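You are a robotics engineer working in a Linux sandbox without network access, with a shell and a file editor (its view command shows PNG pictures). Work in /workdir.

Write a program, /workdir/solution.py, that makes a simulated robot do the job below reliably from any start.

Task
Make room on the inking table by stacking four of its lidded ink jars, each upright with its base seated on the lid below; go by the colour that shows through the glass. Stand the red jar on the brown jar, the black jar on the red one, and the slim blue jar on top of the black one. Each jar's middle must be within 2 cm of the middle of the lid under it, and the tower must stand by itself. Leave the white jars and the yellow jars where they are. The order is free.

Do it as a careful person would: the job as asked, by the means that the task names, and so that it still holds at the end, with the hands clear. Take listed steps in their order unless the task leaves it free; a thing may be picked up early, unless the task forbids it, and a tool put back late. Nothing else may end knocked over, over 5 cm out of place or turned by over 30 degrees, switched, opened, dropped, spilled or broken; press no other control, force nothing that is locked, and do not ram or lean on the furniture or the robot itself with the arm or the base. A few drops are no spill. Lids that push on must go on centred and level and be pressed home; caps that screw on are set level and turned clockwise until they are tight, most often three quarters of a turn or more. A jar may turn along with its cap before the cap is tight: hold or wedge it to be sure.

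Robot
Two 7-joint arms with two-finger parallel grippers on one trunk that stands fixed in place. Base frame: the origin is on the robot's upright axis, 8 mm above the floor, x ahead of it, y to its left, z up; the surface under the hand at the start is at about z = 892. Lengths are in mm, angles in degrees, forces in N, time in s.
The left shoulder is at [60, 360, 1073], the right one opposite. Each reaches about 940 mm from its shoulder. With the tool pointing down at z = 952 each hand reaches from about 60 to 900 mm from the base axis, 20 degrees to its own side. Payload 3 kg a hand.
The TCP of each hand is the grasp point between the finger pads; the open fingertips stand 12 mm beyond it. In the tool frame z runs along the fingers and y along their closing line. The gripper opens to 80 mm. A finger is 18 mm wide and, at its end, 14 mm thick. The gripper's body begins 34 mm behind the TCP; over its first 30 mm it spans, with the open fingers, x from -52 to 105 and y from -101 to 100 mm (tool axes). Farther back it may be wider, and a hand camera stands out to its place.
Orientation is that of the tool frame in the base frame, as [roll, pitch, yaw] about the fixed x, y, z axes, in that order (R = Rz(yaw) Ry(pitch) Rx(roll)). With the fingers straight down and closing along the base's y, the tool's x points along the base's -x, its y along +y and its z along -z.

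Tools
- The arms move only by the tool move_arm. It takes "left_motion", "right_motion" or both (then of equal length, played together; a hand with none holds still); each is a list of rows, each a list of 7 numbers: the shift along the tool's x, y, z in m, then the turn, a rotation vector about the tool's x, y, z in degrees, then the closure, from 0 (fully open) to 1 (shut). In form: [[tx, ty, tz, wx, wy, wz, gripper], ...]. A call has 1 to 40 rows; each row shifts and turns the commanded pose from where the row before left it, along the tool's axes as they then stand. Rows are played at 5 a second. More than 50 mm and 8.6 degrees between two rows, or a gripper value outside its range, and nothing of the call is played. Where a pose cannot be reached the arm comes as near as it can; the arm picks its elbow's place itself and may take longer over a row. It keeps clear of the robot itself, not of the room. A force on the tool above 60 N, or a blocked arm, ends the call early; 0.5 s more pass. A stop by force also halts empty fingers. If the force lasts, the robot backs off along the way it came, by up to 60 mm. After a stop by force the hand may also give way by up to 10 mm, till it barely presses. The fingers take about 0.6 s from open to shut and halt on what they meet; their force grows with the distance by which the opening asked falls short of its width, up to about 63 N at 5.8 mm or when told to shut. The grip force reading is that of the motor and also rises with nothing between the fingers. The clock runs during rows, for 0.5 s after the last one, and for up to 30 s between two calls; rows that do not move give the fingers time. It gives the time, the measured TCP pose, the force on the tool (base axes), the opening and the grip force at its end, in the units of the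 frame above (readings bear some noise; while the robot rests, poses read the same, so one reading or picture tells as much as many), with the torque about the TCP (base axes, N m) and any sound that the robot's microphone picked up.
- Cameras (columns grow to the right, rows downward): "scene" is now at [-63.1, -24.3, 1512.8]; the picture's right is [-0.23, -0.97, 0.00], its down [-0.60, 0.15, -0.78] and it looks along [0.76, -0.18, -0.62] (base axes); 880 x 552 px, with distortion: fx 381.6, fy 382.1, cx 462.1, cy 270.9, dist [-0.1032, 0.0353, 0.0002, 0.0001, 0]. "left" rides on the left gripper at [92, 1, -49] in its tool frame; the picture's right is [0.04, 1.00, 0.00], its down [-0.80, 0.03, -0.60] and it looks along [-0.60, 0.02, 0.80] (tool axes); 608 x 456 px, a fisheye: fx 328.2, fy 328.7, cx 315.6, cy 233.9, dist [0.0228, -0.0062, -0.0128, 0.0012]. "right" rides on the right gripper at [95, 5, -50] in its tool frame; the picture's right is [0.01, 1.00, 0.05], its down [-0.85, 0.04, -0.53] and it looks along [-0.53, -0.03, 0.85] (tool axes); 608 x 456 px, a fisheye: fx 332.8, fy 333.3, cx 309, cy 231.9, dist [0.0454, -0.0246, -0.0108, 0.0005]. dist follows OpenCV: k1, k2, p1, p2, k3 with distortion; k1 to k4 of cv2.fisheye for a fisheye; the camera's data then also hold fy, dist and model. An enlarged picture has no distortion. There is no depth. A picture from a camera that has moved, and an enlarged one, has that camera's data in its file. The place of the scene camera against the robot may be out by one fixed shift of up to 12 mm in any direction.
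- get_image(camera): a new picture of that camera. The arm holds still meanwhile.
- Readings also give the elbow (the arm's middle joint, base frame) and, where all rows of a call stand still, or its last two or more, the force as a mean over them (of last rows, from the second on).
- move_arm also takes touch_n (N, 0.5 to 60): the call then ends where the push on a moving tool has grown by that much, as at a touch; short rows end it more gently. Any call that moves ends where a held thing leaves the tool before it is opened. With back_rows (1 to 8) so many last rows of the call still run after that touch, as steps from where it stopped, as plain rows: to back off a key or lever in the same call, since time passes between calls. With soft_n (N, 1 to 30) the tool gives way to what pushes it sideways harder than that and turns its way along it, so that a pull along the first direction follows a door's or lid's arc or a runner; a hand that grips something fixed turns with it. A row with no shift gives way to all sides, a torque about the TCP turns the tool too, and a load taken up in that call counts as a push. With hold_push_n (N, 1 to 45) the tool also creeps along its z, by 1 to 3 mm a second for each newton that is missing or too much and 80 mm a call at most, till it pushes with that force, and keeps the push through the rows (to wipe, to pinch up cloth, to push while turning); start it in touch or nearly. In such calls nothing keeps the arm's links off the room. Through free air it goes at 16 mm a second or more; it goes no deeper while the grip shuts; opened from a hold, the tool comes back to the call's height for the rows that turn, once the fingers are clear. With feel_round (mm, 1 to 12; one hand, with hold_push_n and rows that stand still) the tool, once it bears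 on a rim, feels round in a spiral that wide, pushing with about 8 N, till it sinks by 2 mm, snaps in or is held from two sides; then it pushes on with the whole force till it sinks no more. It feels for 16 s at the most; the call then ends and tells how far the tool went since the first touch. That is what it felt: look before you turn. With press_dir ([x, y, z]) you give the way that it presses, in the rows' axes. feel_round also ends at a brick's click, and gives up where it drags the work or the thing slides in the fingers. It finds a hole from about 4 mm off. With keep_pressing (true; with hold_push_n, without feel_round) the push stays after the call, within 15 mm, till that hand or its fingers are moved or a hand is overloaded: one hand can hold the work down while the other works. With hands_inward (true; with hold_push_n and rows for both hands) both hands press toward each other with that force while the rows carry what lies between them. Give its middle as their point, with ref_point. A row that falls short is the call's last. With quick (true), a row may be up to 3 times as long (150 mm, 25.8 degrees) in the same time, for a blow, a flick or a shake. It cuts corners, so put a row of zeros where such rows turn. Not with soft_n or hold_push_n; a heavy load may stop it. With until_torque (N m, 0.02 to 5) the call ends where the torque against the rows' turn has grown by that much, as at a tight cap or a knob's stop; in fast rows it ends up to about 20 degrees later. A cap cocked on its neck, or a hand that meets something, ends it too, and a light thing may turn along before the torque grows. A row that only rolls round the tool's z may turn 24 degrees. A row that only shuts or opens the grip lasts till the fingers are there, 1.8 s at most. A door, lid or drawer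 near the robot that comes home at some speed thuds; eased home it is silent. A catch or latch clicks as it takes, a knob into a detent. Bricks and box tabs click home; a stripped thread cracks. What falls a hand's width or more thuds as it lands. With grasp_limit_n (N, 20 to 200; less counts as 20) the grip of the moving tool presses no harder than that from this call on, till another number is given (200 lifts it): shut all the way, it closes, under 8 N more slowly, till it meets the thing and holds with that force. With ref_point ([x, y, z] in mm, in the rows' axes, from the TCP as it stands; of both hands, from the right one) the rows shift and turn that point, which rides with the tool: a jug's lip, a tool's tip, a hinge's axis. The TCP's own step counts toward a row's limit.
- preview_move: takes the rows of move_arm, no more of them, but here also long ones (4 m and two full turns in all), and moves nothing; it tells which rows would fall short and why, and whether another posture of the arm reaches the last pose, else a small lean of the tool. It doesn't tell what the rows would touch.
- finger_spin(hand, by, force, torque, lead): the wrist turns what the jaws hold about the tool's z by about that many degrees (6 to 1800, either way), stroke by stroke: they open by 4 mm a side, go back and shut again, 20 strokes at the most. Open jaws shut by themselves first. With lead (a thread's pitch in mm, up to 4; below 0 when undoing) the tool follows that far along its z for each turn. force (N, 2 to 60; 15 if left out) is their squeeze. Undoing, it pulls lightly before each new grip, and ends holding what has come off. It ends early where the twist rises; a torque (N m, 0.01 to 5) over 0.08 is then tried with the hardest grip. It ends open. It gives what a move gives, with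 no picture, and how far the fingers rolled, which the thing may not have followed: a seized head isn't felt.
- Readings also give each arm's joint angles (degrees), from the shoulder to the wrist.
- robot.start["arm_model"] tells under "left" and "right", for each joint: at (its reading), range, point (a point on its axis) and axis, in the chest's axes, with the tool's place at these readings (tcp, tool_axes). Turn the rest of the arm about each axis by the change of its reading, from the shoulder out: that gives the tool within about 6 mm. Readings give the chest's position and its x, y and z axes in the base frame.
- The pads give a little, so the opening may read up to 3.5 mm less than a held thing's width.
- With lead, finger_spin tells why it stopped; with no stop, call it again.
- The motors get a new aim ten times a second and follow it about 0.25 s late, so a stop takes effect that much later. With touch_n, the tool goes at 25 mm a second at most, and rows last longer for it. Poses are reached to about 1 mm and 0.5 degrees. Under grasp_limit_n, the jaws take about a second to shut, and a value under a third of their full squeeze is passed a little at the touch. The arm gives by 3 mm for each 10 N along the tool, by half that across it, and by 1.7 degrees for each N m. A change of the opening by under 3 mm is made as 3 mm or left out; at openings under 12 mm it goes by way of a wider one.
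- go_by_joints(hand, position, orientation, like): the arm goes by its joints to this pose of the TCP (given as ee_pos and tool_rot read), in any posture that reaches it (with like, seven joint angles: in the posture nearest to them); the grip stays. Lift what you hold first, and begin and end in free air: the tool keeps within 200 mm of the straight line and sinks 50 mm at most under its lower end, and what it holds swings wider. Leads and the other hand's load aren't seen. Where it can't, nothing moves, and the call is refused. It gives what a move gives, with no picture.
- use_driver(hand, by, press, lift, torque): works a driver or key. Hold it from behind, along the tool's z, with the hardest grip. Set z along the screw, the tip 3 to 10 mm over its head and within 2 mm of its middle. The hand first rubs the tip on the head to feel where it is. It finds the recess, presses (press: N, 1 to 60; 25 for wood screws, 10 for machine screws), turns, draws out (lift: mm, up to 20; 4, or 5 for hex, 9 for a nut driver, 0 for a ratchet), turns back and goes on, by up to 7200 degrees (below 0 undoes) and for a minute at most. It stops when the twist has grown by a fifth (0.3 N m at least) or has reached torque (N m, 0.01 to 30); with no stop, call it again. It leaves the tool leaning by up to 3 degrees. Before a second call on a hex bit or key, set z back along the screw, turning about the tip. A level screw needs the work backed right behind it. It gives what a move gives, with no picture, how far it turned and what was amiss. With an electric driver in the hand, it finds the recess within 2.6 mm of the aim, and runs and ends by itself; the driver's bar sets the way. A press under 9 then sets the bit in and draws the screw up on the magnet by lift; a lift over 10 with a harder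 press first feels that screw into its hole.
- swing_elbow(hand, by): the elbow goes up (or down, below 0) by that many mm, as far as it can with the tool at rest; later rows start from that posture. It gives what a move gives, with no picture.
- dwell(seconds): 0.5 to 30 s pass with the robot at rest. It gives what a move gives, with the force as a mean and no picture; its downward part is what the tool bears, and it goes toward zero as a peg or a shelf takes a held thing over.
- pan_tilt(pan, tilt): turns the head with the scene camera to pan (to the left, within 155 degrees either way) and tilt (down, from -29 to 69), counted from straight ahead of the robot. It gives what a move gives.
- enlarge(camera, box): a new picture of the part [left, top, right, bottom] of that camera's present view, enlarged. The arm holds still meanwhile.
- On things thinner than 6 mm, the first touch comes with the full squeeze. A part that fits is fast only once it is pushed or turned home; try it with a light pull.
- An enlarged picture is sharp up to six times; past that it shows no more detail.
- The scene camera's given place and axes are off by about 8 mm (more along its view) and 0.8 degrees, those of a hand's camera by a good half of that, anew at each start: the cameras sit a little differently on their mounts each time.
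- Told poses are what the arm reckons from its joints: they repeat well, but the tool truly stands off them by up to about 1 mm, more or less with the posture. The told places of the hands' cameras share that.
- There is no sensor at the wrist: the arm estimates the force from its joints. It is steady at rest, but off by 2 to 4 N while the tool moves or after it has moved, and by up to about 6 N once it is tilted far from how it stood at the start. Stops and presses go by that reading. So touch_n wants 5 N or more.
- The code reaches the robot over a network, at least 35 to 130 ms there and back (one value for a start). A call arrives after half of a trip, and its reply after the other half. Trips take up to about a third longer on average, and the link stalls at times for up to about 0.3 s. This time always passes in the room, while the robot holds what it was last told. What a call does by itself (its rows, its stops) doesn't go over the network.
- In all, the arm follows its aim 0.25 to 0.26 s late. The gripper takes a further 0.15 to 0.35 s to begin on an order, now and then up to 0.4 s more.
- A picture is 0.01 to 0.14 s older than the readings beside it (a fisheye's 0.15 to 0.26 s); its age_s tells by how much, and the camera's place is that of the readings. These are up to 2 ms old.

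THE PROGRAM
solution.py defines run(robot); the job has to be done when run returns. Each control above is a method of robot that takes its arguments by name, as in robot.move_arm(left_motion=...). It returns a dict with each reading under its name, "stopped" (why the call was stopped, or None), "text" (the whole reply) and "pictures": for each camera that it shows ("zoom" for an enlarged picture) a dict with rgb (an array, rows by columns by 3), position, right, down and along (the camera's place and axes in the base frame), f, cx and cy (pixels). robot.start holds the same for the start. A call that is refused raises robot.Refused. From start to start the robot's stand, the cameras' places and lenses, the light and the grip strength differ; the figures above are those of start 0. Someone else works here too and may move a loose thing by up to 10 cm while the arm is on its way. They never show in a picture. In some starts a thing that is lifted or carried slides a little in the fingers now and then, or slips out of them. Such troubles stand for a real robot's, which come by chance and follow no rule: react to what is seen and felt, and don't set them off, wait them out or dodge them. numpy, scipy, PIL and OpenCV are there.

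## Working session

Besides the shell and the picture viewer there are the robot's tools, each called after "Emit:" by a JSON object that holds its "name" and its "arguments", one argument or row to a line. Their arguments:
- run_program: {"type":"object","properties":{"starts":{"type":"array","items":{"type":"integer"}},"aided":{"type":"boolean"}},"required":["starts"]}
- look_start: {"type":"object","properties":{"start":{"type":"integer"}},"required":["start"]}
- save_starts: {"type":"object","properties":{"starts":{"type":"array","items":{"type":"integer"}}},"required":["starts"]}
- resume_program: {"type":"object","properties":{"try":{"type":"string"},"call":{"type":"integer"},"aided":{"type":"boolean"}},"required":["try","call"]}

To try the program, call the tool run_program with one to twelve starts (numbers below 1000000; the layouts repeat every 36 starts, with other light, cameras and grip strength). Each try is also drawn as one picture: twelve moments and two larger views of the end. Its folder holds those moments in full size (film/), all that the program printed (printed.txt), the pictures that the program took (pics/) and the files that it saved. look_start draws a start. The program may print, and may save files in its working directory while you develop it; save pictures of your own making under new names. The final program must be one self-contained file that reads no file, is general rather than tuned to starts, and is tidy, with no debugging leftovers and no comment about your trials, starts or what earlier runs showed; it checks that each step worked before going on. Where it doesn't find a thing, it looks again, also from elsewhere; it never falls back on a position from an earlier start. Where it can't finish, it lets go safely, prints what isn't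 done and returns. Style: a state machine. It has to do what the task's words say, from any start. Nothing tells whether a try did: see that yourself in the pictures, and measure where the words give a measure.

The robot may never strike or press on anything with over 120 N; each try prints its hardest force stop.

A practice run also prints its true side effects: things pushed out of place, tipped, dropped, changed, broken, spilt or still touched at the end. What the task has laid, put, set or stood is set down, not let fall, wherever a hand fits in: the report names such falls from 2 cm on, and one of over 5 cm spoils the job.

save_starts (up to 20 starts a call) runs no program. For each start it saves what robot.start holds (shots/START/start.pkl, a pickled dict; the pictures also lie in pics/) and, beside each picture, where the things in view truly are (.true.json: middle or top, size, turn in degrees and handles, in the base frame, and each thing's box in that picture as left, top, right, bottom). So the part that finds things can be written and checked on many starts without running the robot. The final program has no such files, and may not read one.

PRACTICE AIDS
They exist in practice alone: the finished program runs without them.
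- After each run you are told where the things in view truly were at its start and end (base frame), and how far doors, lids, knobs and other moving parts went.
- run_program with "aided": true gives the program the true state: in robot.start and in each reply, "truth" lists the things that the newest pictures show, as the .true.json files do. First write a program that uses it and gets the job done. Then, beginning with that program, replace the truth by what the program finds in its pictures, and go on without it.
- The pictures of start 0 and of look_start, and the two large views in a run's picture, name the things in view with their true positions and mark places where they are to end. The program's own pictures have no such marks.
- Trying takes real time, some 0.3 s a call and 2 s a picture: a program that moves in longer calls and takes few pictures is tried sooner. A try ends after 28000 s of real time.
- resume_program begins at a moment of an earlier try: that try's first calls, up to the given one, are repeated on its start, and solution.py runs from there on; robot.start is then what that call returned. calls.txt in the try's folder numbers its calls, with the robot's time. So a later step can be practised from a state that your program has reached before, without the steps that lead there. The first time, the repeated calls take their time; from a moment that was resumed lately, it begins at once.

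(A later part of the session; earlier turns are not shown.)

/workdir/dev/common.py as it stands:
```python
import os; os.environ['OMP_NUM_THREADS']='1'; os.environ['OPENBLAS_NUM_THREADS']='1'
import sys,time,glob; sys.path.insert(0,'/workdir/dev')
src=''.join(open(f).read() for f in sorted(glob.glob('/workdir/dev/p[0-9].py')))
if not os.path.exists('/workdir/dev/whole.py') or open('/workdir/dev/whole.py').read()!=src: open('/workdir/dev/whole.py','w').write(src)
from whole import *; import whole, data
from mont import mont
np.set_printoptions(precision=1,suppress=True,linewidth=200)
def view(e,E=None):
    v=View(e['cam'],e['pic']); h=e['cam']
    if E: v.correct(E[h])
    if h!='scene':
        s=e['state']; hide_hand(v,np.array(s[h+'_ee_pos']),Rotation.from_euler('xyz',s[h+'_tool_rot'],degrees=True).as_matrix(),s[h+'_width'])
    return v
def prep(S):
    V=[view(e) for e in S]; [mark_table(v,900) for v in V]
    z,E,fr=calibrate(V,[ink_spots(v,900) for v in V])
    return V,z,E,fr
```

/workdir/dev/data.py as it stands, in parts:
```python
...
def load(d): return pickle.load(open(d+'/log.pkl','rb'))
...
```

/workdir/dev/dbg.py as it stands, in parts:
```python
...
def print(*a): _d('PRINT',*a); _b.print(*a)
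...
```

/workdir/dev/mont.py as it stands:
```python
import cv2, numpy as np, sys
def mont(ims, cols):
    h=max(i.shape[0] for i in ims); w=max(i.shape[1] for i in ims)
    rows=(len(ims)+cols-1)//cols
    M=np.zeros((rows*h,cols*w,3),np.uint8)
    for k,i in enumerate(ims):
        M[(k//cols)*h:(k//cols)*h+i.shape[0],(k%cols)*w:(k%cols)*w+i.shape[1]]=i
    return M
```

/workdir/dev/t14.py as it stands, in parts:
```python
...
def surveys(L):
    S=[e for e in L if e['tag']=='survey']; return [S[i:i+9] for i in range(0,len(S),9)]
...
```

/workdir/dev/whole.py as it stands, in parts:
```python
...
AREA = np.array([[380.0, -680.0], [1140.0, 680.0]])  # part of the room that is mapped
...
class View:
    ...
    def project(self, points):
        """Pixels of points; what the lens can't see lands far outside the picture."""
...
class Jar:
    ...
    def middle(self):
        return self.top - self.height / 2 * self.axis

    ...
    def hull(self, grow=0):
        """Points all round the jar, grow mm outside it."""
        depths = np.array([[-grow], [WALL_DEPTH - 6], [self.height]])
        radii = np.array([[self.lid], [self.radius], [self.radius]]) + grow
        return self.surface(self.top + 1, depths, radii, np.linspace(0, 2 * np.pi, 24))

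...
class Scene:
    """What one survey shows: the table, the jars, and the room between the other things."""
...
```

Emit:
{"name": "run_program", "arguments": {
  "starts": [108,109,111,113,115,116,118,120,121,123,125,127],
  "aided": true
}}

```text
start 108: the program ran to its end; ended at 217 s after 128 calls; force stops 0; side effects: none; picture: runs/020_start108/film.png
truly, at the start (base frame, mm): ink jar middle [670.0, -58.0, 921.0], turned -7.0 degrees; ink jar middle [681.0, -192.0, 921.0], turned -19.0 degrees; ink jar middle [831.0, -127.0, 923.0], turned 9.0 degrees; ink jar middle [788.0, 30.0, 928.0], turned 10.0 degrees; lid middle [634.0, -363.0, 957.0], turned 8.0 degrees; lid middle [670.0, -58.0, 947.0], turned -7.0 degrees; lid middle [788.0, 30.0, 962.0], turned 10.0 degrees; ink jar middle [634.0, -363.0, 926.0], turned 8.0 degrees; lid middle [700.0, -408.0, 952.0], turned -26.0 degrees; lid middle [681.0, -192.0, 947.0], turned -19.0 degrees; ink jar middle [700.0, -408.0, 923.0], turned -26.0 degrees; water spray bottle trigger middle [857.0, -398.0, 1072.0], turned to -0.0 degrees (shut 0.0, open 20.0); lid middle [630.0, -593.0, 937.0], turned 21.0 degrees; ink jar middle [630.0, -593.0, 916.0], turned 21.0 degrees; lid middle [831.0, -127.0, 952.0], turned 9.0 degrees
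truly, at the end (base frame, mm): ink jar middle [680.0, -192.0, 982.0], turned -22.0 degrees; ink jar middle [681.0, -192.0, 921.0], turned -19.0 degrees; ink jar middle [679.0, -191.0, 1046.0], turned 9.0 degrees; ink jar middle [679.0, -191.0, 1118.0], turned 11.0 degrees; lid middle [679.0, -191.0, 1151.0], turned 11.0 degrees; lid middle [679.0, -191.0, 1075.0], turned 9.0 degrees; lid middle [634.0, -363.0, 957.0], turned 8.0 degrees
truly, parts that move: water spray bottle trigger turns from 0 (shut) to 20 (open) degrees: -0 at the start, -0 to -0 on the way, -0 at the end
Done: the red jar stands on the brown one, 2 mm off its middle.
Done: the black jar stands on the red one, 0 mm off its middle.
Done: the blue jar stands on the black one, 1 mm off its middle.

start 109: the program ran to its end; ended at 271 s after 159 calls; force stops 0; side effects: none; picture: runs/020_start109/film.png
truly, at the start (base frame, mm): ink jar middle [614.0, -36.0, 926.0], turned 6.0 degrees; ink jar middle [594.0, -187.0, 926.0], turned 0.0 degrees; ink jar middle [762.0, -108.0, 928.0], turned -6.0 degrees; ink jar middle [718.0, 31.0, 933.0], turned 4.0 degrees; polish bottle middle [759.0, 218.0, 962.0], turned -66.0 degrees; water spray bottle trigger middle [802.0, -328.0, 1077.0], turned to -0.0 degrees (shut 0.0, open 20.0); lid middle [565.0, -346.0, 962.0], turned 8.0 degrees; lid middle [631.0, -392.0, 957.0], turned -26.0 degrees; lid middle [718.0, 31.0, 967.0], turned 4.0 degrees; lid middle [788.0, 455.0, 1129.0], turned -9.0 degrees; ink jar middle [565.0, -346.0, 931.0], turned 8.0 degrees; ink jar middle [631.0, -392.0, 928.0], turned -26.0 degrees; lid middle [594.0, -187.0, 952.0], turned 0.0 degrees; lid middle [614.0, -36.0, 952.0], turned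 6.0 degrees; drawing ink bottle middle [788.0, 455.0, 1015.0], turned -9.0 degrees; water spray bottle middle [831.0, -318.0, 1009.0], turned 20.0 degrees
truly, at the end (base frame, mm): ink jar middle [594.0, -187.0, 987.0], turned -13.0 degrees; ink jar middle [594.0, -187.0, 926.0], turned 0.0 degrees; ink jar middle [593.0, -185.0, 1051.0], turned -6.0 degrees; ink jar middle [594.0, -186.0, 1123.0], turned 10.0 degrees; lid middle [594.0, -186.0, 1156.0], turned 10.0 degrees; lid middle [593.0, -185.0, 1080.0], turned -6.0 degrees; lid middle [565.0, -346.0, 962.0], turned 8.0 degrees; lid middle [594.0, -187.0, 1013.0], turned -13.0 degrees; lid middle [631.0, -392.0, 957.0], turned -26.0 degrees; ink jar middle [565.0, -346.0, 931.0], turned 8.0 degrees; lid middle [788.0, 455.0, 1129.0], turned -9.0 degrees; lid middle [559.0, -576.0, 942.0], turned 21.0 degrees
truly, parts that move: water spray bottle trigger turns from 0 (shut) to 20 (open) degrees: -0 at the start, -0 to -0 on the way, -0 at the end
CARRY: the blue jar has slipped
Done: the red jar stands on the brown one, 1 mm off its middle.
Done: the black jar stands on the red one, 1 mm off its middle.
Done: the blue jar stands on the black one, 1 mm off its middle.

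start 111: the program ran to its end; ended at 328 s after 192 calls; force stops 0; side effects: none; picture: runs/020_start111/film.png
truly, at the start (base frame, mm): ink jar middle [661.0, -28.0, 936.0], turned 8.0 degrees; ink jar middle [666.0, -176.0, 936.0], turned -10.0 degrees; ink jar middle [819.0, -105.0, 939.0], turned -17.0 degrees; ink jar middle [775.0, 34.0, 944.0], turned 0.0 degrees; lid middle [624.0, -348.0, 972.0], turned 10.0 degrees; lid middle [691.0, -391.0, 967.0], turned -24.0 degrees; ink jar middle [624.0, -348.0, 941.0], turned 10.0 degrees; ink jar middle [691.0, -391.0, 939.0], turned -24.0 degrees; lid middle [666.0, -176.0, 962.0], turned -10.0 degrees; lid middle [820.0, 467.0, 1148.0], turned 38.0 degrees; water spray bottle trigger middle [890.0, -342.0, 1087.0], turned to -0.0 degrees (shut 0.0, open 20.0); lid middle [775.0, 34.0, 977.0], turned 0.0 degrees; lid middle [627.0, -578.0, 952.0], turned 23.0 degrees; lid middle [661.0, -28.0, 962.0], turned 8.0 degrees; ink jar middle [627.0, -578.0, 931.0], turned 23.0 degrees; drawing ink bottle middle [820.0, 467.0, 1030.0], turned 38.0 degrees
truly, at the end (base frame, mm): ink jar middle [666.0, -176.0, 998.0], turned -5.0 degrees; ink jar middle [666.0, -176.0, 936.0], turned -10.0 degrees; ink jar middle [663.0, -177.0, 1062.0], turned -29.0 degrees; ink jar middle [662.0, -178.0, 1133.0], turned -1.0 degrees; lid middle [662.0, -178.0, 1167.0], turned -1.0 degrees; lid middle [663.0, -177.0, 1090.0], turned -29.0 degrees; lid middle [624.0, -348.0, 972.0], turned 10.0 degrees; ink jar middle [624.0, -348.0, 941.0], turned 10.0 degrees
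truly, parts that move: water spray bottle trigger turns from 0 (shut) to 20 (open) degrees: -0 at the start, -0 to -0 on the way, -0 at the end
CARRY: the red jar has slipped
CARRY: the black jar has slipped
Done: the red jar stands on the brown one, 0 mm off its middle.
Done: the black jar stands on the red one, 3 mm off its middle.
Done: the blue jar stands on the black one, 1 mm off its middle.

start 113: the program ran to its end; ended at 446 s after 200 calls; force stops 0; side effects: table jar8 tipped; picture: runs/020_start113/film.png
truly, at the start (base frame, mm): ink jar middle [646.0, -103.0, 929.0], turned 8.0 degrees; ink jar middle [660.0, -265.0, 929.0], turned -8.0 degrees; ink jar middle [830.0, -167.0, 931.0], turned -3.0 degrees; ink jar middle [775.0, -33.0, 936.0], turned -8.0 degrees; hard ground bottle middle [621.0, 90.0, 970.0], turned -44.0 degrees; lid middle [610.0, -415.0, 965.0], turned 6.0 degrees; lid middle [660.0, -265.0, 955.0], turned -8.0 degrees; ink jar middle [610.0, -415.0, 934.0], turned 6.0 degrees; lid middle [775.0, -33.0, 970.0], turned -8.0 degrees; lid middle [646.0, -103.0, 955.0], turned 8.0 degrees; lid middle [846.0, 392.0, 1127.0], turned 41.0 degrees; lid middle [675.0, -463.0, 960.0], turned -28.0 degrees; ink jar middle [675.0, -463.0, 931.0], turned -28.0 degrees; drawing ink bottle middle [846.0, 392.0, 1016.0], turned 41.0 degrees
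truly, at the end (base frame, mm): ink jar middle [660.0, -264.0, 990.0], turned -7.0 degrees; ink jar middle [660.0, -265.0, 929.0], turned -8.0 degrees; ink jar middle [753.0, -481.0, 930.0], turned -119.0 degrees; ink jar middle [775.0, -33.0, 936.0], turned -8.0 degrees; lid middle [610.0, -415.0, 965.0], turned 6.0 degrees; lid middle [660.0, -264.0, 1016.0], turned -7.0 degrees; ink jar middle [610.0, -415.0, 934.0], turned 6.0 degrees
truly, parts that move: water spray bottle trigger turns from 0 (shut) to 20 (open) degrees: -0 at the start, -0 to -0 on the way, -0 at the end
CARRY: the black jar has slipped
CARRY: the black jar has slipped
PLAN: there is no clear way to move the black jar
PLAN: there is no clear way to move the black jar
PLAN: there is no clear way to move the black jar
PLAN: there is no clear way to move the black jar
PLAN: there is no clear way to move the black jar
PLAN: there is no clear way to move the black jar
Done: the red jar stands on the brown one, 2 mm off its middle.
Not done: the black jar wasn't seen standing centred on the red one.
Not done: the blue jar wasn't seen standing centred on the black one.

start 115: the program ran to its end; ended at 226 s after 128 calls; force stops 0; side effects: none; picture: runs/020_start115/film.png
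truly, at the start (base frame, mm): ink jar middle [590.0, -99.0, 928.0], turned -12.0 degrees; ink jar middle [615.0, -248.0, 928.0], turned -18.0 degrees; ink jar middle [750.0, -167.0, 930.0], turned -23.0 degrees; ink jar middle [720.0, -30.0, 935.0], turned -1.0 degrees; foil roll middle [604.0, 52.0, 959.0], turned -96.0 degrees; lid middle [555.0, -406.0, 964.0], turned 6.0 degrees; lid middle [615.0, -248.0, 954.0], turned -18.0 degrees; lid middle [720.0, -30.0, 969.0], turned -1.0 degrees; lid middle [620.0, -454.0, 959.0], turned -28.0 degrees; ink jar middle [555.0, -406.0, 933.0], turned 6.0 degrees; water spray bottle trigger middle [802.0, -449.0, 1079.0], turned to -0.0 degrees (shut 0.0, open 20.0); lid middle [794.0, 391.0, 1129.0], turned 32.0 degrees; ink jar middle [620.0, -454.0, 930.0], turned -28.0 degrees; lid middle [590.0, -99.0, 954.0], turned -12.0 degrees; lid middle [750.0, -167.0, 959.0], turned -23.0 degrees; drawing ink bottle middle [794.0, 391.0, 1016.0], turned 32.0 degrees
truly, at the end (base frame, mm): ink jar middle [615.0, -247.0, 989.0], turned -42.0 degrees; ink jar middle [615.0, -248.0, 928.0], turned -18.0 degrees; ink jar middle [613.0, -247.0, 1053.0], turned -23.0 degrees; ink jar middle [612.0, -247.0, 1125.0], turned -30.0 degrees; lid middle [612.0, -247.0, 1158.0], turned -30.0 degrees; lid middle [613.0, -247.0, 1082.0], turned -23.0 degrees; lid middle [555.0, -406.0, 964.0], turned 6.0 degrees; lid middle [615.0, -247.0, 1015.0], turned -42.0 degrees; ink jar middle [555.0, -406.0, 933.0], turned 6.0 degrees; lid middle [620.0, -454.0, 959.0], turned -28.0 degrees; lid middle [794.0, 391.0, 1129.0], turned 32.0 degrees; lid middle [615.0, -248.0, 954.0], turned -18.0 degrees
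truly, parts that move: water spray bottle trigger turns from 0 (shut) to 20 (open) degrees: -0 at the start, -0 to -0 on the way, -0 at the end
Done: the red jar stands on the brown one, 2 mm off its middle.
Done: the black jar stands on the red one, 2 mm off its middle.
Done: the blue jar stands on the black one, 0 mm off its middle.

start 116: the program ran to its end; ended at 221 s after 128 calls; force stops 0; side effects: none; picture: runs/020_start116/film.png
truly, at the start (base frame, mm): ink jar middle [633.0, 14.0, 937.0], turned 20.0 degrees; ink jar middle [667.0, -127.0, 937.0], turned 12.0 degrees; ink jar middle [810.0, -9.0, 939.0], turned -14.0 degrees; ink jar middle [750.0, 103.0, 944.0], turned 17.0 degrees; lid middle [711.0, 535.0, 1122.0], turned -49.0 degrees; lid middle [649.0, -296.0, 973.0], turned 18.0 degrees; lid middle [667.0, -127.0, 963.0], turned 12.0 degrees; alcohol can middle [768.0, 304.0, 1002.0], turned 42.0 degrees; ink jar middle [649.0, -296.0, 942.0], turned 18.0 degrees; lid middle [633.0, 14.0, 963.0], turned 20.0 degrees; drawing ink bottle middle [711.0, 535.0, 1017.0], turned -49.0 degrees; lid middle [722.0, -330.0, 968.0], turned -17.0 degrees; lid middle [750.0, 103.0, 978.0], turned 17.0 degrees; ink jar middle [722.0, -330.0, 939.0], turned -17.0 degrees; lid middle [810.0, -9.0, 968.0], turned -14.0 degrees; lid middle [682.0, -524.0, 953.0], turned 30.0 degrees
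truly, at the end (base frame, mm): ink jar middle [666.0, -127.0, 998.0], turned 5.0 degrees; ink jar middle [667.0, -127.0, 937.0], turned 12.0 degrees; ink jar middle [666.0, -128.0, 1062.0], turned -14.0 degrees; ink jar middle [665.0, -127.0, 1133.0], turned 21.0 degrees; lid middle [711.0, 535.0, 1122.0], turned -49.0 degrees; lid middle [665.0, -127.0, 1167.0], turned 21.0 degrees; lid middle [649.0, -296.0, 973.0], turned 18.0 degrees; lid middle [666.0, -128.0, 1090.0], turned -14.0 degrees
truly, parts that move: water spray bottle trigger turns from 0 (shut) to 20 (open) degrees: -0 at the start, -0 to -0 on the way, -0 at the end
Done: the red jar stands on the brown one, 0 mm off its middle.
Done: the black jar stands on the red one, 0 mm off its middle.
Done: the blue jar stands on the black one, 1 mm off its middle.

start 118: the program ran to its end; ended at 234 s after 128 calls; force stops 0; side effects: none; picture: runs/020_start118/film.png
truly, at the start (base frame, mm): ink jar middle [616.0, 22.0, 923.0], turned 16.0 degrees; ink jar middle [638.0, -142.0, 923.0], turned -19.0 degrees; ink jar middle [777.0, -35.0, 925.0], turned 1.0 degrees; ink jar middle [755.0, 92.0, 930.0], turned 11.0 degrees; lid middle [589.0, 146.0, 1087.0], turned -77.0 degrees; vegetable oil bottle middle [589.0, 146.0, 993.0], turned -77.0 degrees; lid middle [594.0, -291.0, 959.0], turned 10.0 degrees; lid middle [661.0, -335.0, 954.0], turned -24.0 degrees; lid middle [638.0, -142.0, 949.0], turned -19.0 degrees; water spray bottle trigger middle [857.0, -333.0, 1074.0], turned to -0.0 degrees (shut 0.0, open 20.0); ink jar middle [594.0, -291.0, 928.0], turned 10.0 degrees; ink jar middle [661.0, -335.0, 925.0], turned -24.0 degrees; lid middle [616.0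, 22.0, 949.0], turned 16.0 degrees; lid middle [755.0, 92.0, 964.0], turned 11.0 degrees; water spray bottle middle [874.0, -308.0, 1006.0], turned 55.0 degrees; lid middle [777.0, -35.0, 954.0], turned 1.0 degrees
truly, at the end (base frame, mm): ink jar middle [638.0, -142.0, 984.0], turned 14.0 degrees; ink jar middle [638.0, -142.0, 923.0], turned -19.0 degrees; ink jar middle [636.0, -143.0, 1048.0], turned -29.0 degrees; ink jar middle [635.0, -144.0, 1120.0], turned 10.0 degrees; lid middle [635.0, -144.0, 1153.0], turned 10.0 degrees; lid middle [589.0, 146.0, 1087.0], turned -77.0 degrees; lid middle [594.0, -291.0, 959.0], turned 10.0 degrees; lid middle [636.0, -143.0, 1077.0], turned -29.0 degrees; lid middle [764.0, 514.0, 1101.0], turned -27.0 degrees; lid middle [597.0, -522.0, 939.0], turned 23.0 degrees
truly, parts that move: water spray bottle trigger turns from 0 (shut) to 20 (open) degrees: -0 at the start, -0 to -0 on the way, -0 at the end
Done: the red jar stands on the brown one, 0 mm off its middle.
Done: the black jar stands on the red one, 1 mm off its middle.
Done: the blue jar stands on the black one, 1 mm off its middle.

start 120: the program ran to its end; ended at 214 s after 128 calls; force stops 0; side effects: none; picture: runs/020_start120/film.png
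truly, at the start (base frame, mm): ink jar middle [684.0, -81.0, 921.0], turned -19.0 degrees; ink jar middle [695.0, -232.0, 921.0], turned -15.0 degrees; ink jar middle [837.0, -154.0, 923.0], turned 4.0 degrees; ink jar middle [799.0, -8.0, 928.0], turned -13.0 degrees; lid middle [647.0, -394.0, 957.0], turned 8.0 degrees; soda ash bottle middle [750.0, 155.0, 1027.0], turned 95.0 degrees; ink jar middle [647.0, -394.0, 926.0], turned 8.0 degrees; lid middle [695.0, -232.0, 947.0], turned -15.0 degrees; lid middle [714.0, -440.0, 952.0], turned -26.0 degrees; ink jar middle [714.0, -440.0, 923.0], turned -26.0 degrees; lid middle [684.0, -81.0, 947.0], turned -19.0 degrees; lid middle [799.0, -8.0, 962.0], turned -13.0 degrees; lid middle [643.0, -624.0, 937.0], turned 21.0 degrees; ink jar middle [643.0, -624.0, 916.0], turned 21.0 degrees; lid middle [837.0, -154.0, 952.0], turned 4.0 degrees; lid middle [862.0, 416.0, 1128.0], turned 20.0 degrees
truly, at the end (base frame, mm): ink jar middle [695.0, -230.0, 982.0], turned -34.0 degrees; ink jar middle [695.0, -232.0, 921.0], turned -15.0 degrees; ink jar middle [694.0, -229.0, 1046.0], turned 1.0 degrees; ink jar middle [693.0, -227.0, 1118.0], turned -9.0 degrees; lid middle [693.0, -227.0, 1151.0], turned -9.0 degrees; lid middle [694.0, -229.0, 1075.0], turned 1.0 degrees; lid middle [647.0, -394.0, 957.0], turned 8.0 degrees
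truly, parts that move: water spray bottle trigger turns from 0 (shut) to 20 (open) degrees: -0 at the start, -0 to -0 on the way, -0 at the end
Done: the red jar stands on the brown one, 2 mm off its middle.
Done: the black jar stands on the red one, 1 mm off its middle.
Done: the blue jar stands on the black one, 2 mm off its middle.

start 121: the program ran to its end; ended at 215 s after 128 calls; force stops 0; side effects: none; picture: runs/020_start121/film.png
truly, at the start (base frame, mm): ink jar middle [614.0, 43.0, 935.0], turned 3.0 degrees; ink jar middle [622.0, -132.0, 935.0], turned -4.0 degrees; ink jar middle [776.0, -24.0, 937.0], turned 3.0 degrees; ink jar middle [736.0, 113.0, 942.0], turned -17.0 degrees; lid middle [584.0, -280.0, 971.0], turned 12.0 degrees; lid middle [653.0, -322.0, 966.0], turned -23.0 degrees; lid middle [622.0, -132.0, 961.0], turned -4.0 degrees; ink jar middle [584.0, -280.0, 940.0], turned 12.0 degrees; ink jar middle [653.0, -322.0, 937.0], turned -23.0 degrees; lid middle [614.0, 43.0, 961.0], turned 3.0 degrees; lid middle [736.0, 113.0, 976.0], turned -17.0 degrees; lid middle [593.0, -511.0, 951.0], turned 24.0 degrees; water spray bottle trigger middle [899.0, -379.0, 1086.0], turned to -0.0 degrees (shut 0.0, open 20.0); lid middle [776.0, -24.0, 966.0], turned 3.0 degrees; ink jar middle [593.0, -511.0, 930.0], turned 24.0 degrees; beige rag middle [742.0, -442.0, 914.0], its own corners [[712.0, -546.0, 907.0], [808.0, -541.0, 908.0], [780.0, -387.0, 912.0], [639.0, -365.0, 908.0]], 73% lying open
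truly, at the end (base frame, mm): ink jar middle [621.0, -133.0, 996.0], turned -12.0 degrees; ink jar middle [622.0, -132.0, 935.0], turned -4.0 degrees; ink jar middle [621.0, -133.0, 1060.0], turned 3.0 degrees; ink jar middle [621.0, -132.0, 1132.0], turned -18.0 degrees; lid middle [621.0, -132.0, 1165.0], turned -18.0 degrees; lid middle [584.0, -280.0, 971.0], turned 12.0 degrees; lid middle [621.0, -133.0, 1089.0], turned 3.0 degrees; lid middle [752.0, 540.0, 1134.0], turned 25.0 degrees; lid middle [593.0, -511.0, 951.0], turned 24.0 degrees; lid middle [653.0, -322.0, 966.0], turned -23.0 degrees; ink jar middle [584.0, -280.0, 940.0], turned 12.0 degrees
truly, parts that move: water spray bottle trigger turns from 0 (shut) to 20 (open) degrees: -0 at the start, -0 to -0 on the way, -0 at the end
Done: the red jar stands on the brown one, 1 mm off its middle.
Done: the black jar stands on the red one, 0 mm off its middle.
Done: the blue jar stands on the black one, 1 mm off its middle.

start 123: the program ran to its end; ended at 234 s after 129 calls; force stops 0; side effects: none; picture: runs/020_start123/film.png
truly, at the start (base frame, mm): ink jar middle [615.0, -7.0, 932.0], turned 13.0 degrees; ink jar middle [620.0, -150.0, 932.0], turned -3.0 degrees; ink jar middle [781.0, -73.0, 934.0], turned -19.0 degrees; ink jar middle [736.0, 82.0, 939.0], turned -2.0 degrees; lid middle [571.0, -316.0, 968.0], turned 7.0 degrees; lid middle [637.0, -363.0, 963.0], turned -27.0 degrees; lid middle [620.0, -150.0, 958.0], turned -3.0 degrees; ink jar middle [571.0, -316.0, 937.0], turned 7.0 degrees; ink jar middle [637.0, -363.0, 934.0], turned -27.0 degrees; water spray bottle trigger middle [830.0, -338.0, 1083.0], turned to -0.0 degrees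 (shut 0.0, open 20.0); lid middle [736.0, 82.0, 973.0], turned -2.0 degrees; alcohol can middle [790.0, 275.0, 998.0], turned -159.0 degrees; lid middle [615.0, -7.0, 958.0], turned 13.0 degrees; lid middle [563.0, -547.0, 948.0], turned 20.0 degrees; lid middle [781.0, -73.0, 963.0], turned -19.0 degrees; lid middle [801.0, 483.0, 1132.0], turned -11.0 degrees
truly, at the end (base frame, mm): ink jar middle [619.0, -149.0, 993.0], turned -15.0 degrees; ink jar middle [620.0, -150.0, 932.0], turned -3.0 degrees; ink jar middle [619.0, -149.0, 1057.0], turned -45.0 degrees; ink jar middle [618.0, -148.0, 1129.0], turned 0.0 degrees; lid middle [618.0, -148.0, 1162.0], turned 0.0 degrees; lid middle [571.0, -316.0, 968.0], turned 7.0 degrees; lid middle [619.0, -149.0, 1086.0], turned -45.0 degrees; lid middle [637.0, -363.0, 963.0], turned -27.0 degrees; lid middle [563.0, -547.0, 948.0], turned 20.0 degrees; ink jar middle [571.0, -316.0, 937.0], turned 7.0 degrees; lid middle [619.0, -149.0, 1019.0], turned -15.0 degrees; lid middle [801.0, 483.0, 1132.0], turned -11.0 degrees
truly, parts that move: water spray bottle trigger turns from 0 (shut) to 20 (open) degrees: -0 at the start, -0 to -0 on the way, -0 at the end
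Done: the red jar stands on the brown one, 1 mm off its middle.
Done: the black jar stands on the red one, 0 mm off its middle.
Done: the blue jar stands on the black one, 2 mm off its middle.

start 125: the program ran to its end; ended at 220 s after 130 calls; force stops 0; side effects: none; picture: runs/020_start125/film.png
truly, at the start (base frame, mm): ink jar middle [619.0, -37.0, 929.0], turned -15.0 degrees; ink jar middle [630.0, -191.0, 929.0], turned -1.0 degrees; ink jar middle [782.0, -113.0, 932.0], turned -4.0 degrees; ink jar middle [736.0, 39.0, 937.0], turned 5.0 degrees; lid middle [579.0, -350.0, 965.0], turned 8.0 degrees; lid middle [736.0, 39.0, 970.0], turned 5.0 degrees; lid middle [619.0, -37.0, 955.0], turned -15.0 degrees; ink jar middle [579.0, -350.0, 934.0], turned 8.0 degrees; lid middle [646.0, -396.0, 960.0], turned -26.0 degrees; lid middle [630.0, -191.0, 955.0], turned -1.0 degrees; ink jar middle [646.0, -396.0, 932.0], turned -26.0 degrees; lid middle [782.0, 462.0, 1132.0], turned 53.0 degrees; lid middle [575.0, -581.0, 945.0], turned 21.0 degrees; foil roll middle [803.0, -316.0, 960.0], turned 13.0 degrees; ink jar middle [575.0, -581.0, 924.0], turned 21.0 degrees; water spray bottle trigger middle [875.0, -346.0, 1081.0], turned to -0.0 degrees (shut 0.0, open 20.0)
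truly, at the end (base frame, mm): ink jar middle [630.0, -190.0, 991.0], turned -29.0 degrees; ink jar middle [630.0, -191.0, 929.0], turned -1.0 degrees; ink jar middle [628.0, -189.0, 1055.0], turned -1.0 degrees; ink jar middle [622.0, -192.0, 1126.0], turned 0.0 degrees; lid middle [622.0, -192.0, 1160.0], turned 0.0 degrees; lid middle [628.0, -189.0, 1083.0], turned -1.0 degrees; lid middle [579.0, -350.0, 965.0], turned 8.0 degrees; lid middle [782.0, 462.0, 1132.0], turned 53.0 degrees; lid middle [630.0, -190.0, 1017.0], turned -29.0 degrees; lid middle [646.0, -396.0, 960.0], turned -26.0 degrees; ink jar middle [579.0, -350.0, 934.0], turned 8.0 degrees; lid middle [575.0, -581.0, 945.0], turned 21.0 degrees
truly, parts that move: water spray bottle trigger turns from 0 (shut) to 20 (open) degrees: -0 at the start, -0 to -0 on the way, -0 at the end
Done: the red jar stands on the brown one, 2 mm off its middle.
Done: the black jar stands on the red one, 0 mm off its middle.
Done: the blue jar stands on the black one, 7 mm off its middle.

start 127: the program ran to its end; ended at 227 s after 128 calls; force stops 0; side effects: none; picture: runs/020_start127/film.png
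truly, at the start (base frame, mm): ink jar middle [649.0, 85.0, 928.0], turned 13.0 degrees; ink jar middle [676.0, -76.0, 928.0], turned -6.0 degrees; ink jar middle [811.0, 40.0, 930.0], turned -13.0 degrees; ink jar middle [766.0, 169.0, 935.0], turned 12.0 degrees; lid middle [655.0, -244.0, 964.0], turned 18.0 degrees; lid middle [676.0, -76.0, 954.0], turned -6.0 degrees; ink jar middle [655.0, -244.0, 933.0], turned 18.0 degrees; lid middle [649.0, 85.0, 954.0], turned 13.0 degrees; lid middle [728.0, -278.0, 959.0], turned -17.0 degrees; ink jar middle [728.0, -278.0, 930.0], turned -17.0 degrees; lid middle [766.0, 169.0, 969.0], turned 12.0 degrees; lid middle [718.0, 586.0, 1124.0], turned -40.0 degrees; lid middle [811.0, 40.0, 959.0], turned -13.0 degrees; lid middle [688.0, -472.0, 944.0], turned 30.0 degrees
truly, at the end (base frame, mm): ink jar middle [675.0, -76.0, 989.0], turned 13.0 degrees; ink jar middle [676.0, -76.0, 928.0], turned -6.0 degrees; ink jar middle [674.0, -76.0, 1053.0], turned -13.0 degrees; ink jar middle [673.0, -75.0, 1125.0], turned 12.0 degrees; lid middle [718.0, 586.0, 1124.0], turned -40.0 degrees
truly, parts that move: water spray bottle trigger turns from 0 (shut) to 20 (open) degrees: -0 at the start, -0 to -0 on the way, -0 at the end
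Done: the red jar stands on the brown one, 1 mm off its middle.
Done: the black jar stands on the red one, 0 mm off its middle.
Done: the blue jar stands on the black one, 1 mm off its middle.
```

View /workdir/runs/020_start113/film.png

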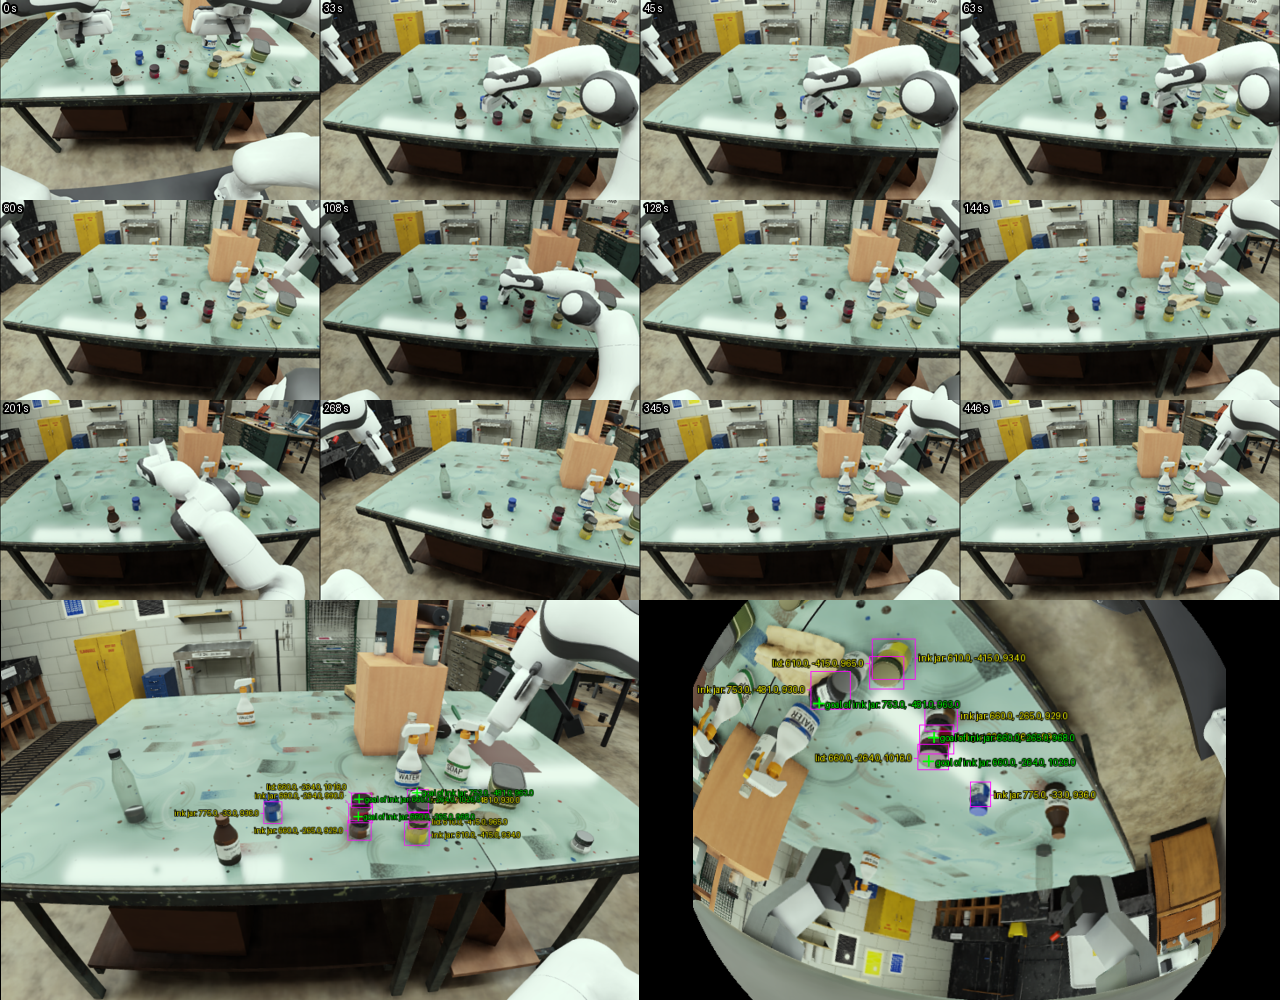

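```bash
cd /workdir; grep -n -E "STATE (carry|plan)|PRINT|plan_transfer|standing_jars|fallen_jars|pic" runs/020_start113/dbg.txt | sed -n '10,50p' | cut -c1-260; grep -h -A3 -E "STATE carry" runs/020_start113/dbg.txt | cut -c1-220
```

```text
37:   pic 14 right [([660.0, -264.0, 990.0], 0), ([660.0, -265.0, 929.0], 0), ([830.0, -167.0, 931.0], 0), ([775.0, -33.0, 936.0], 0)]
44:   standing_jars -> {'red': [ 659.  -264.  1023.6]  r25.0 h60.4, 'brown': [ 658.  -265.   962.7]  r24.5 h60.6, 'black': [ 829.8 -166.8  966.6]  r25.5 h65.0, 'blue': [775.  -33.6 977.2]  r21.5 h75.6}
45:STATE plan 83.8
46:   plan_transfer -> (Transfer(colour='black', onto='red', seat=array([ 659. , -264. , 1023.6]), hand='right', pick=array([ 829.8, -166.8,  936.2,   60. ,   10. ]), place=array([ 659. , -264. , 1058.2,   45. ,   10. ])), np.float64(0.14130151395428003))
50:   pic 24 right [([660.0, -264.0, 990.0], 0), ([660.0, -265.0, 929.0], 0), ([830.0, -167.0, 931.0], 0), ([775.0, -33.0, 936.0], 0)]
57:   pic 25 right [([660.0, -264.0, 990.0], 0), ([660.0, -265.0, 929.0], 0), ([829.0, -167.0, 931.0], 0), ([775.0, -33.0, 936.0], 0)]
58:STATE carry 111.3
60:PRINT CARRY: the black jar has slipped
72:   standing_jars -> {'red': [ 659.8 -263.2 1022. ]  r25.0 h60.4, 'brown': [ 657.8 -264.2  961.1]  r24.5 h60.6, 'blue': [775.  -32.8 975.6]  r21.5 h75.6}
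73:   fallen_jars -> {'black': [ 919.  -223.8  930.1] [ 8.9 -4.5  0. ] r25.5 h65.0}
74:STATE plan 144.1
75:   plan_transfer -> (Transfer(colour='black', onto=None, seat=array([ 620., -144.,  900.]), hand='right', pick=array([ 880.6, -204.2,  930.1,  138. ,   16. ]), place=array([ 617.7, -141.7,  930.2,  135. ,  -56. ])), np.float64(1000.1216614978271))
76:   plan_transfer -> (Transfer(colour='black', onto=None, seat=array([ 620., -144.,  900.]), hand='right', pick=array([ 880.6, -204.2,  930.1,  153. ,  -24. ]), place=array([ 610.9, -138.8,  930.1,  150. ,  -24. ])), np.float64(0.03414825688798333))
80:   pic 35 right [([660.0, -264.0, 990.0], 0), ([660.0, -265.0, 929.0], 0), ([889.0, -209.0, 930.0], 90), ([775.0, -33.0, 936.0], 0)]
86:   pic 36 right [([660.0, -264.0, 990.0], 0), ([660.0, -265.0, 929.0], 0), ([889.0, -209.0, 929.0], 90), ([775.0, -33.0, 936.0], 0)]
87:STATE carry 189.2
89:PRINT CARRY: the black jar has slipped
101:   standing_jars -> {'red': [ 659.2 -264.  1023.2]  r25.0 h60.4, 'brown': [ 657.2 -265.   962.3]  r24.5 h60.6, 'blue': [774.2 -33.6 976.8]  r21.5 h75.6}
102:   fallen_jars -> {'black': [ 781.  -497.8  931.3] [ 8.9 -4.5  0. ] r25.5 h65.0}
103:STATE plan 223.2
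104:   plan_transfer -> (Transfer(colour='black', onto=None, seat=array([ 620. , -144. ,  901.2]), hand='right', pick=array([ 742.6, -478.2,  931.3,  138. ,    8. ]), place=array([ 616.8, -144. ,  931.4,  180. ,  -64. ])), np.float64(28.23636483944091))
105:   plan_transfer -> (Transfer(colour='black', onto=None, seat=array([ 620. , -144. ,  901.2]), hand='right', pick=array([ 742.6, -478.2,  931.3,  -12. ,   -8. ]), place=array([ 614.8, -153.1,  931.3,   60. ,   -8. ])), np.float64(19.441020124246))
106:PRINT PLAN: there is no clear way to move the black jar
109:   standing_jars -> {'red': [ 659.4 -264.  1021.9]  r25.0 h60.4, 'brown': [ 657.4 -265.   961. ]  r24.5 h60.6, 'blue': [774.2 -32.8 975.5]  r21.5 h75.6}
110:   fallen_jars -> {'black': [ 782.  -496.8  930. ] [ 8.9 -4.5  0. ] r25.5 h65.0}
111:STATE plan 269.4
112:   plan_transfer -> (Transfer(colour='black', onto=None, seat=array([ 620. , -144. ,  899.9]), hand='right', pick=array([ 743.6, -477.2,  930. ,  138. ,    0. ]), place=array([ 616.9, -143.2,  930.1,  165. ,  -72. ])), np.float64(18.47343576540502))
113:   plan_transfer -> (Transfer(colour='black', onto=None, seat=array([ 620. , -144. ,  899.9]), hand='right', pick=array([ 743.6, -477.2,  930. ,  138. ,  -16. ]), place=array([ 610.9, -138.8,  930. ,  150. ,  -16. ])), np.float64(15.788759424926214))
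114:PRINT PLAN: there is no clear way to move the black jar
117:   standing_jars -> {'red': [ 659.  -263.8 1022.9]  r25.0 h60.4, 'brown': [ 658.  -264.8  962. ]  r24.5 h60.6, 'blue': [774.2 -33.6 976.5]  r21.5 h75.6}
118:   fallen_jars -> {'black': [ 783.  -497.8  930.9] [ 8.9 -4.5  0. ] r25.5 h65.0}
119:STATE plan 315.4
120:   plan_transfer -> (Transfer(colour='black', onto=None, seat=array([ 620. , -144. ,  900.9]), hand='right', pick=array([ 744.6, -478.2,  930.9,  138. ,    0. ]), place=array([ 616.9, -143.2,  931. ,  165. ,  -72. ])), np.float64(92.9780690416633))
121:   plan_transfer -> (Transfer(colour='black', onto=None, seat=array([ 716. , -136. ,  900.9]), hand='right', pick=array([ 744.6, -478.2,  930.9,  138. ,  -24. ]), place=array([ 713.3, -125.9,  930.9,  105. ,  -24. ])), np.float64(76.75669303880568))
122:PRINT PLAN: there is no clear way to move the black jar
125:   standing_jars -> {'red': [ 659.2 -263.2 1023.3]  r25.0 h60.4, 'brown': [ 657.2 -265.2  962.4]  r24.5 h60.6, 'blue': [774.2 -32.8 976.9]  r21.5 h75.6}
126:   fallen_jars -> {'black': [ 783.  -496.8  931.4] [ 8.9 -4.5  0. ] r25.5 h65.0}
127:STATE plan 360.3
128:   plan_transfer -> (Transfer(colour='black', onto=None, seat=array([ 620. , -144. ,  901.3]), hand='right', pick=array([ 744.6, -477.2,  931.4,  138. ,    8. ]), place=array([ 616.8, -144. ,  931.5,  180. ,  -64. ])), np.float64(31.52285953807929))
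129:   plan_transfer -> (Transfer(colour='black', onto=None, seat=array([ 620. , -144. ,  901.3]), hand='right', pick=array([ 744.6, -477.2,  931.4,  -12. ,   -8. ]), place=array([ 614.8, -153.1,  931.3,   60. ,   -8. ])), np.float64(21.255277033175236))
130:PRINT PLAN: there is no clear way to move the black jar
STATE carry 43.6
    45.4 right 5 [ 644.2 -102.8  986.6   45.    -5.3] F [-0.4, 0.0, -1.0] w 58.6 44.7 elb [ 23.1 -47.6  -6.8]  
   pic 11 right [([646.0, -101.0, 984.0], 0), ([660.0, -265.0, 929.0], 0), ([830.0, -167.0, 931.0], 0), ([775.0, -33.0, 936.0], 0)]
   slide [-0.7 -0.7  0.1] like 0.70 0.62
--
STATE carry 111.3
    112.9 right 5 [ 829.5 -166.2  994.3   60.    10. ] F [-0.1, -0.1, 0.6] w 49.3 0.0 elb [ 14.7 -54.3 -17.9] stopped in row 5 (right hand): the held thing left the tool; the comma 
PRINT CARRY: the black jar has slipped
STATE put_back 112.9
--
STATE carry 189.2
    191.0 right 5 [ 880.5 -205.5  988.1  152.9  -23.8] F [-0.5, 1.8, 1.1] w 48.0 0.2 elb [-13.3  65.5 -25.3] stopped in row 5 (right hand): the held thing left the tool; the comma 
PRINT CARRY: the black jar has slipped
STATE put_back 191.0
```

```bash
cd /workdir/dev; cat t14.py | head -30; cat > t31.py <<'E'
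from t14 import *
import pickle
o=[]; sc=None; VV=[]
for S in surveys(data.load('/workdir/runs/020_start113'))[:6]:
    V,z,E,fr=prep(S); sc=Scene(V,z,sc); o.append(sc); VV.append(V)
pickle.dump((o,VV[3:]),open('/tmp/sc113.pkl','wb'))
sc=o[3]
def img(sc):
    H=sc.heights[::-1,::-1]; im=cv2.applyColorMap(np.uint8(np.clip(H/330,0,1)*255),cv2.COLORMAP_TURBO); im[H==0]=255
    im=cv2.resize(im,None,fx=8,fy=8,interpolation=0)
    for j in sc.jars.values():
        for p in j.hull():
            cv2.circle(im,(int(im.shape[1]-4-(p[1]-AREA[0,1])),int(im.shape[0]-4-(p[0]-AREA[0,0]))),1,(0,0,0),-1)
    return im[100:660,760:]
S=surveys(data.load('/workdir/runs/020_start113'))[3]
cr=[]
for e,v in zip(S,VV[3]):
    if e['cam']=='left': continue
    p=v.project(sc.jars['black'].middle[None])[0].astype(int); a=np.pad(e['pic']['rgb'],((200,200),(200,200),(0,0)))
    if p[0]>-100: cr.append(cv2.resize(a[p[1]+130:p[1]+270,p[0]+130:p[0]+270,::-1],(280,280),interpolation=cv2.INTER_CUBIC))
cr=(cr+[cr[0]*0]*6)[:6]
cv2.imwrite('/tmp/a.png',np.hstack([img(sc),np.vstack([np.hstack(cr[:3]),np.hstack(cr[3:])])]))
E
time python t31.py
```

```text
from common import *
from multiprocessing import Pool
np.set_printoptions(precision=0)
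def surveys(L):
    S=[e for e in L if e['tag']=='survey']; return [S[i:i+9] for i in range(0,len(S),9)]
def one(d):
    out=[]; sc=None; M=[]; n=0; T=0
    for k,S in enumerate(surveys(data.load(d))):
        if len(S)<9 or n>3: continue
        t0=time.time(); V,z,E,fr=prep(S); s=Scene(V,z,sc); T=max(T,time.time()-t0)
        dk=ndimage.maximum_filter(darkness_map(V,z),5)
        for c in ORDER:
            j=s.jars.get(c)
            if j is None: out.append('%d:NO-%s'%(k,c)); n+=.5
            elif not j.upright: out.append('%d:%s%s s%.2f m%.2f'%(k,c,j.middle[:2],fit(V,j,(0,0,0),1)[1],ink_mismatch(V,j,c))); n+=1
            else: M.append([map_value(dk,j.top),fit(V,j,(0,0,0),1,body=False)[1] if all(o is j or apart(o.top,j.top)>40 or o.top[2]<j.top[2] for o in s.jars.values()) else 1,-ink_mismatch(V,j,c),fr])
        if len(s.jars)==4: sc=s
    return '%s %.0fs dark %.2f lid %.2f ink %.2f agree %.2f '%(d[14:],T,*np.min(M,0))+' '.join(out)
if __name__=='__main__':
    with Pool(2) as p:
        for r in p.imap(one,sorted(sum((glob.glob('/workdir/runs/'+a) for a in sys.argv[1:]),[]))): print(r,flush=True)
real	1m9.149s
user	1m9.933s
sys	0m1.133s
```

View /tmp/a.png

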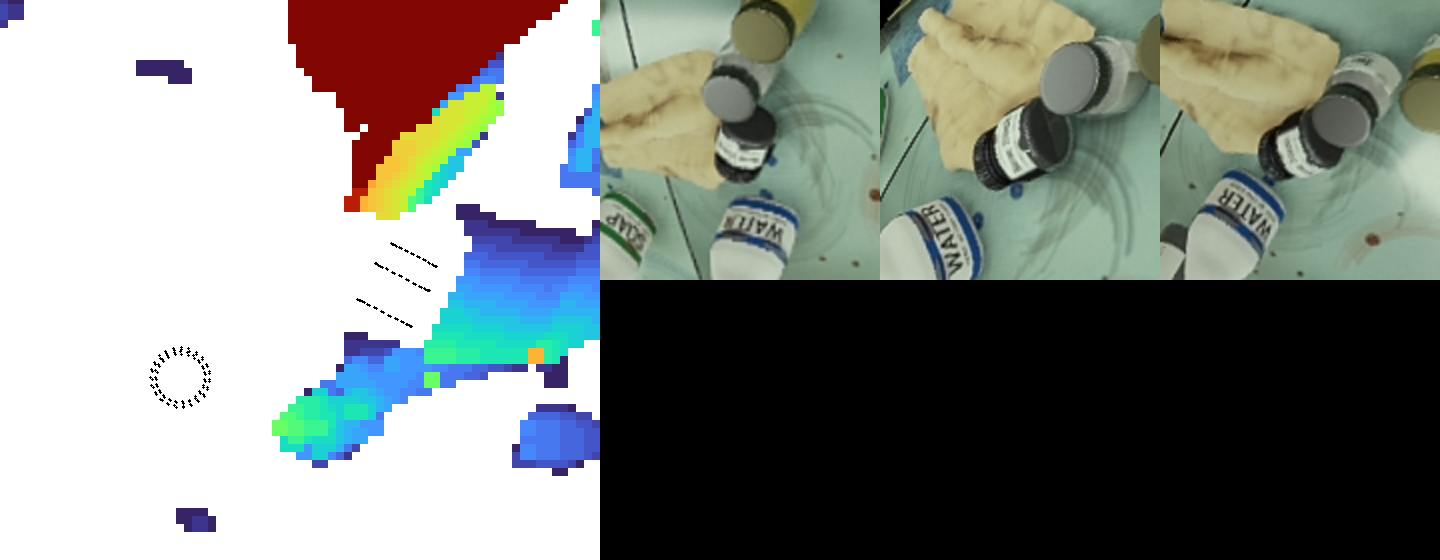

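```bash
cd /workdir/dev; cat data.py; cat > t32.py <<'E'
from common import *
import pickle
for r in sorted(glob.glob('../runs/0*/log.pkl')):
    try: L=pickle.load(open(r,'rb'))
    except Exception as e: continue
    L=[e for e in L if isinstance(e,dict) and e.get('truth')]
    if not L: continue
    prev=None; out=[]
    for k,e in enumerate(L):
        P=np.array([t['centre'] for t in e['truth'] if t['name']=='ink jar'][:4])
        if prev is not None and len(P)==4:
            d=np.linalg.norm(P-prev,axis=1)
            if d.max()>8 and e.get('tag') in('survey','grasp') and L[k-1].get('tag') in('survey',): out.append((k,e['tag'],int(d.argmax()),prev[d.argmax()],P[d.argmax()]))
        if len(P)==4: prev=P
    if out: print(r[8:21],out[:4])
E
python t32.py; grep -l -E "isn't where|no jar found" ../runs/*/printed.txt
```

```text
import pickle,glob,numpy as np,json
H=dict(red=61,brown=61,black=66,blue=76); NAMES=['red','brown','black','blue']
def runs(pat='runs/00[456]_*'): return sorted(glob.glob('/workdir/'+pat))
def load(d): return pickle.load(open(d+'/log.pkl','rb'))
def truth(e):
    J=[t for t in e['truth'] if t['name']=='ink jar'][:4]
    return {n:np.array([*t['centre'][:2],t['foot_top_z'][1]+3]) for n,t in zip(NAMES,J)}
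def table(L): return truth(L[0])['brown'][2]-61
def survey(L,tag): return [e for e in L if len(e['tag'])==2 and e['tag'][0]==tag and e['tag'][1]!='S']
../runs/008_start9/printed.txt
../runs/011_start40/printed.txt
../runs/013_start50/printed.txt
../runs/016_start80/printed.txt
../runs/016_start9/printed.txt
```

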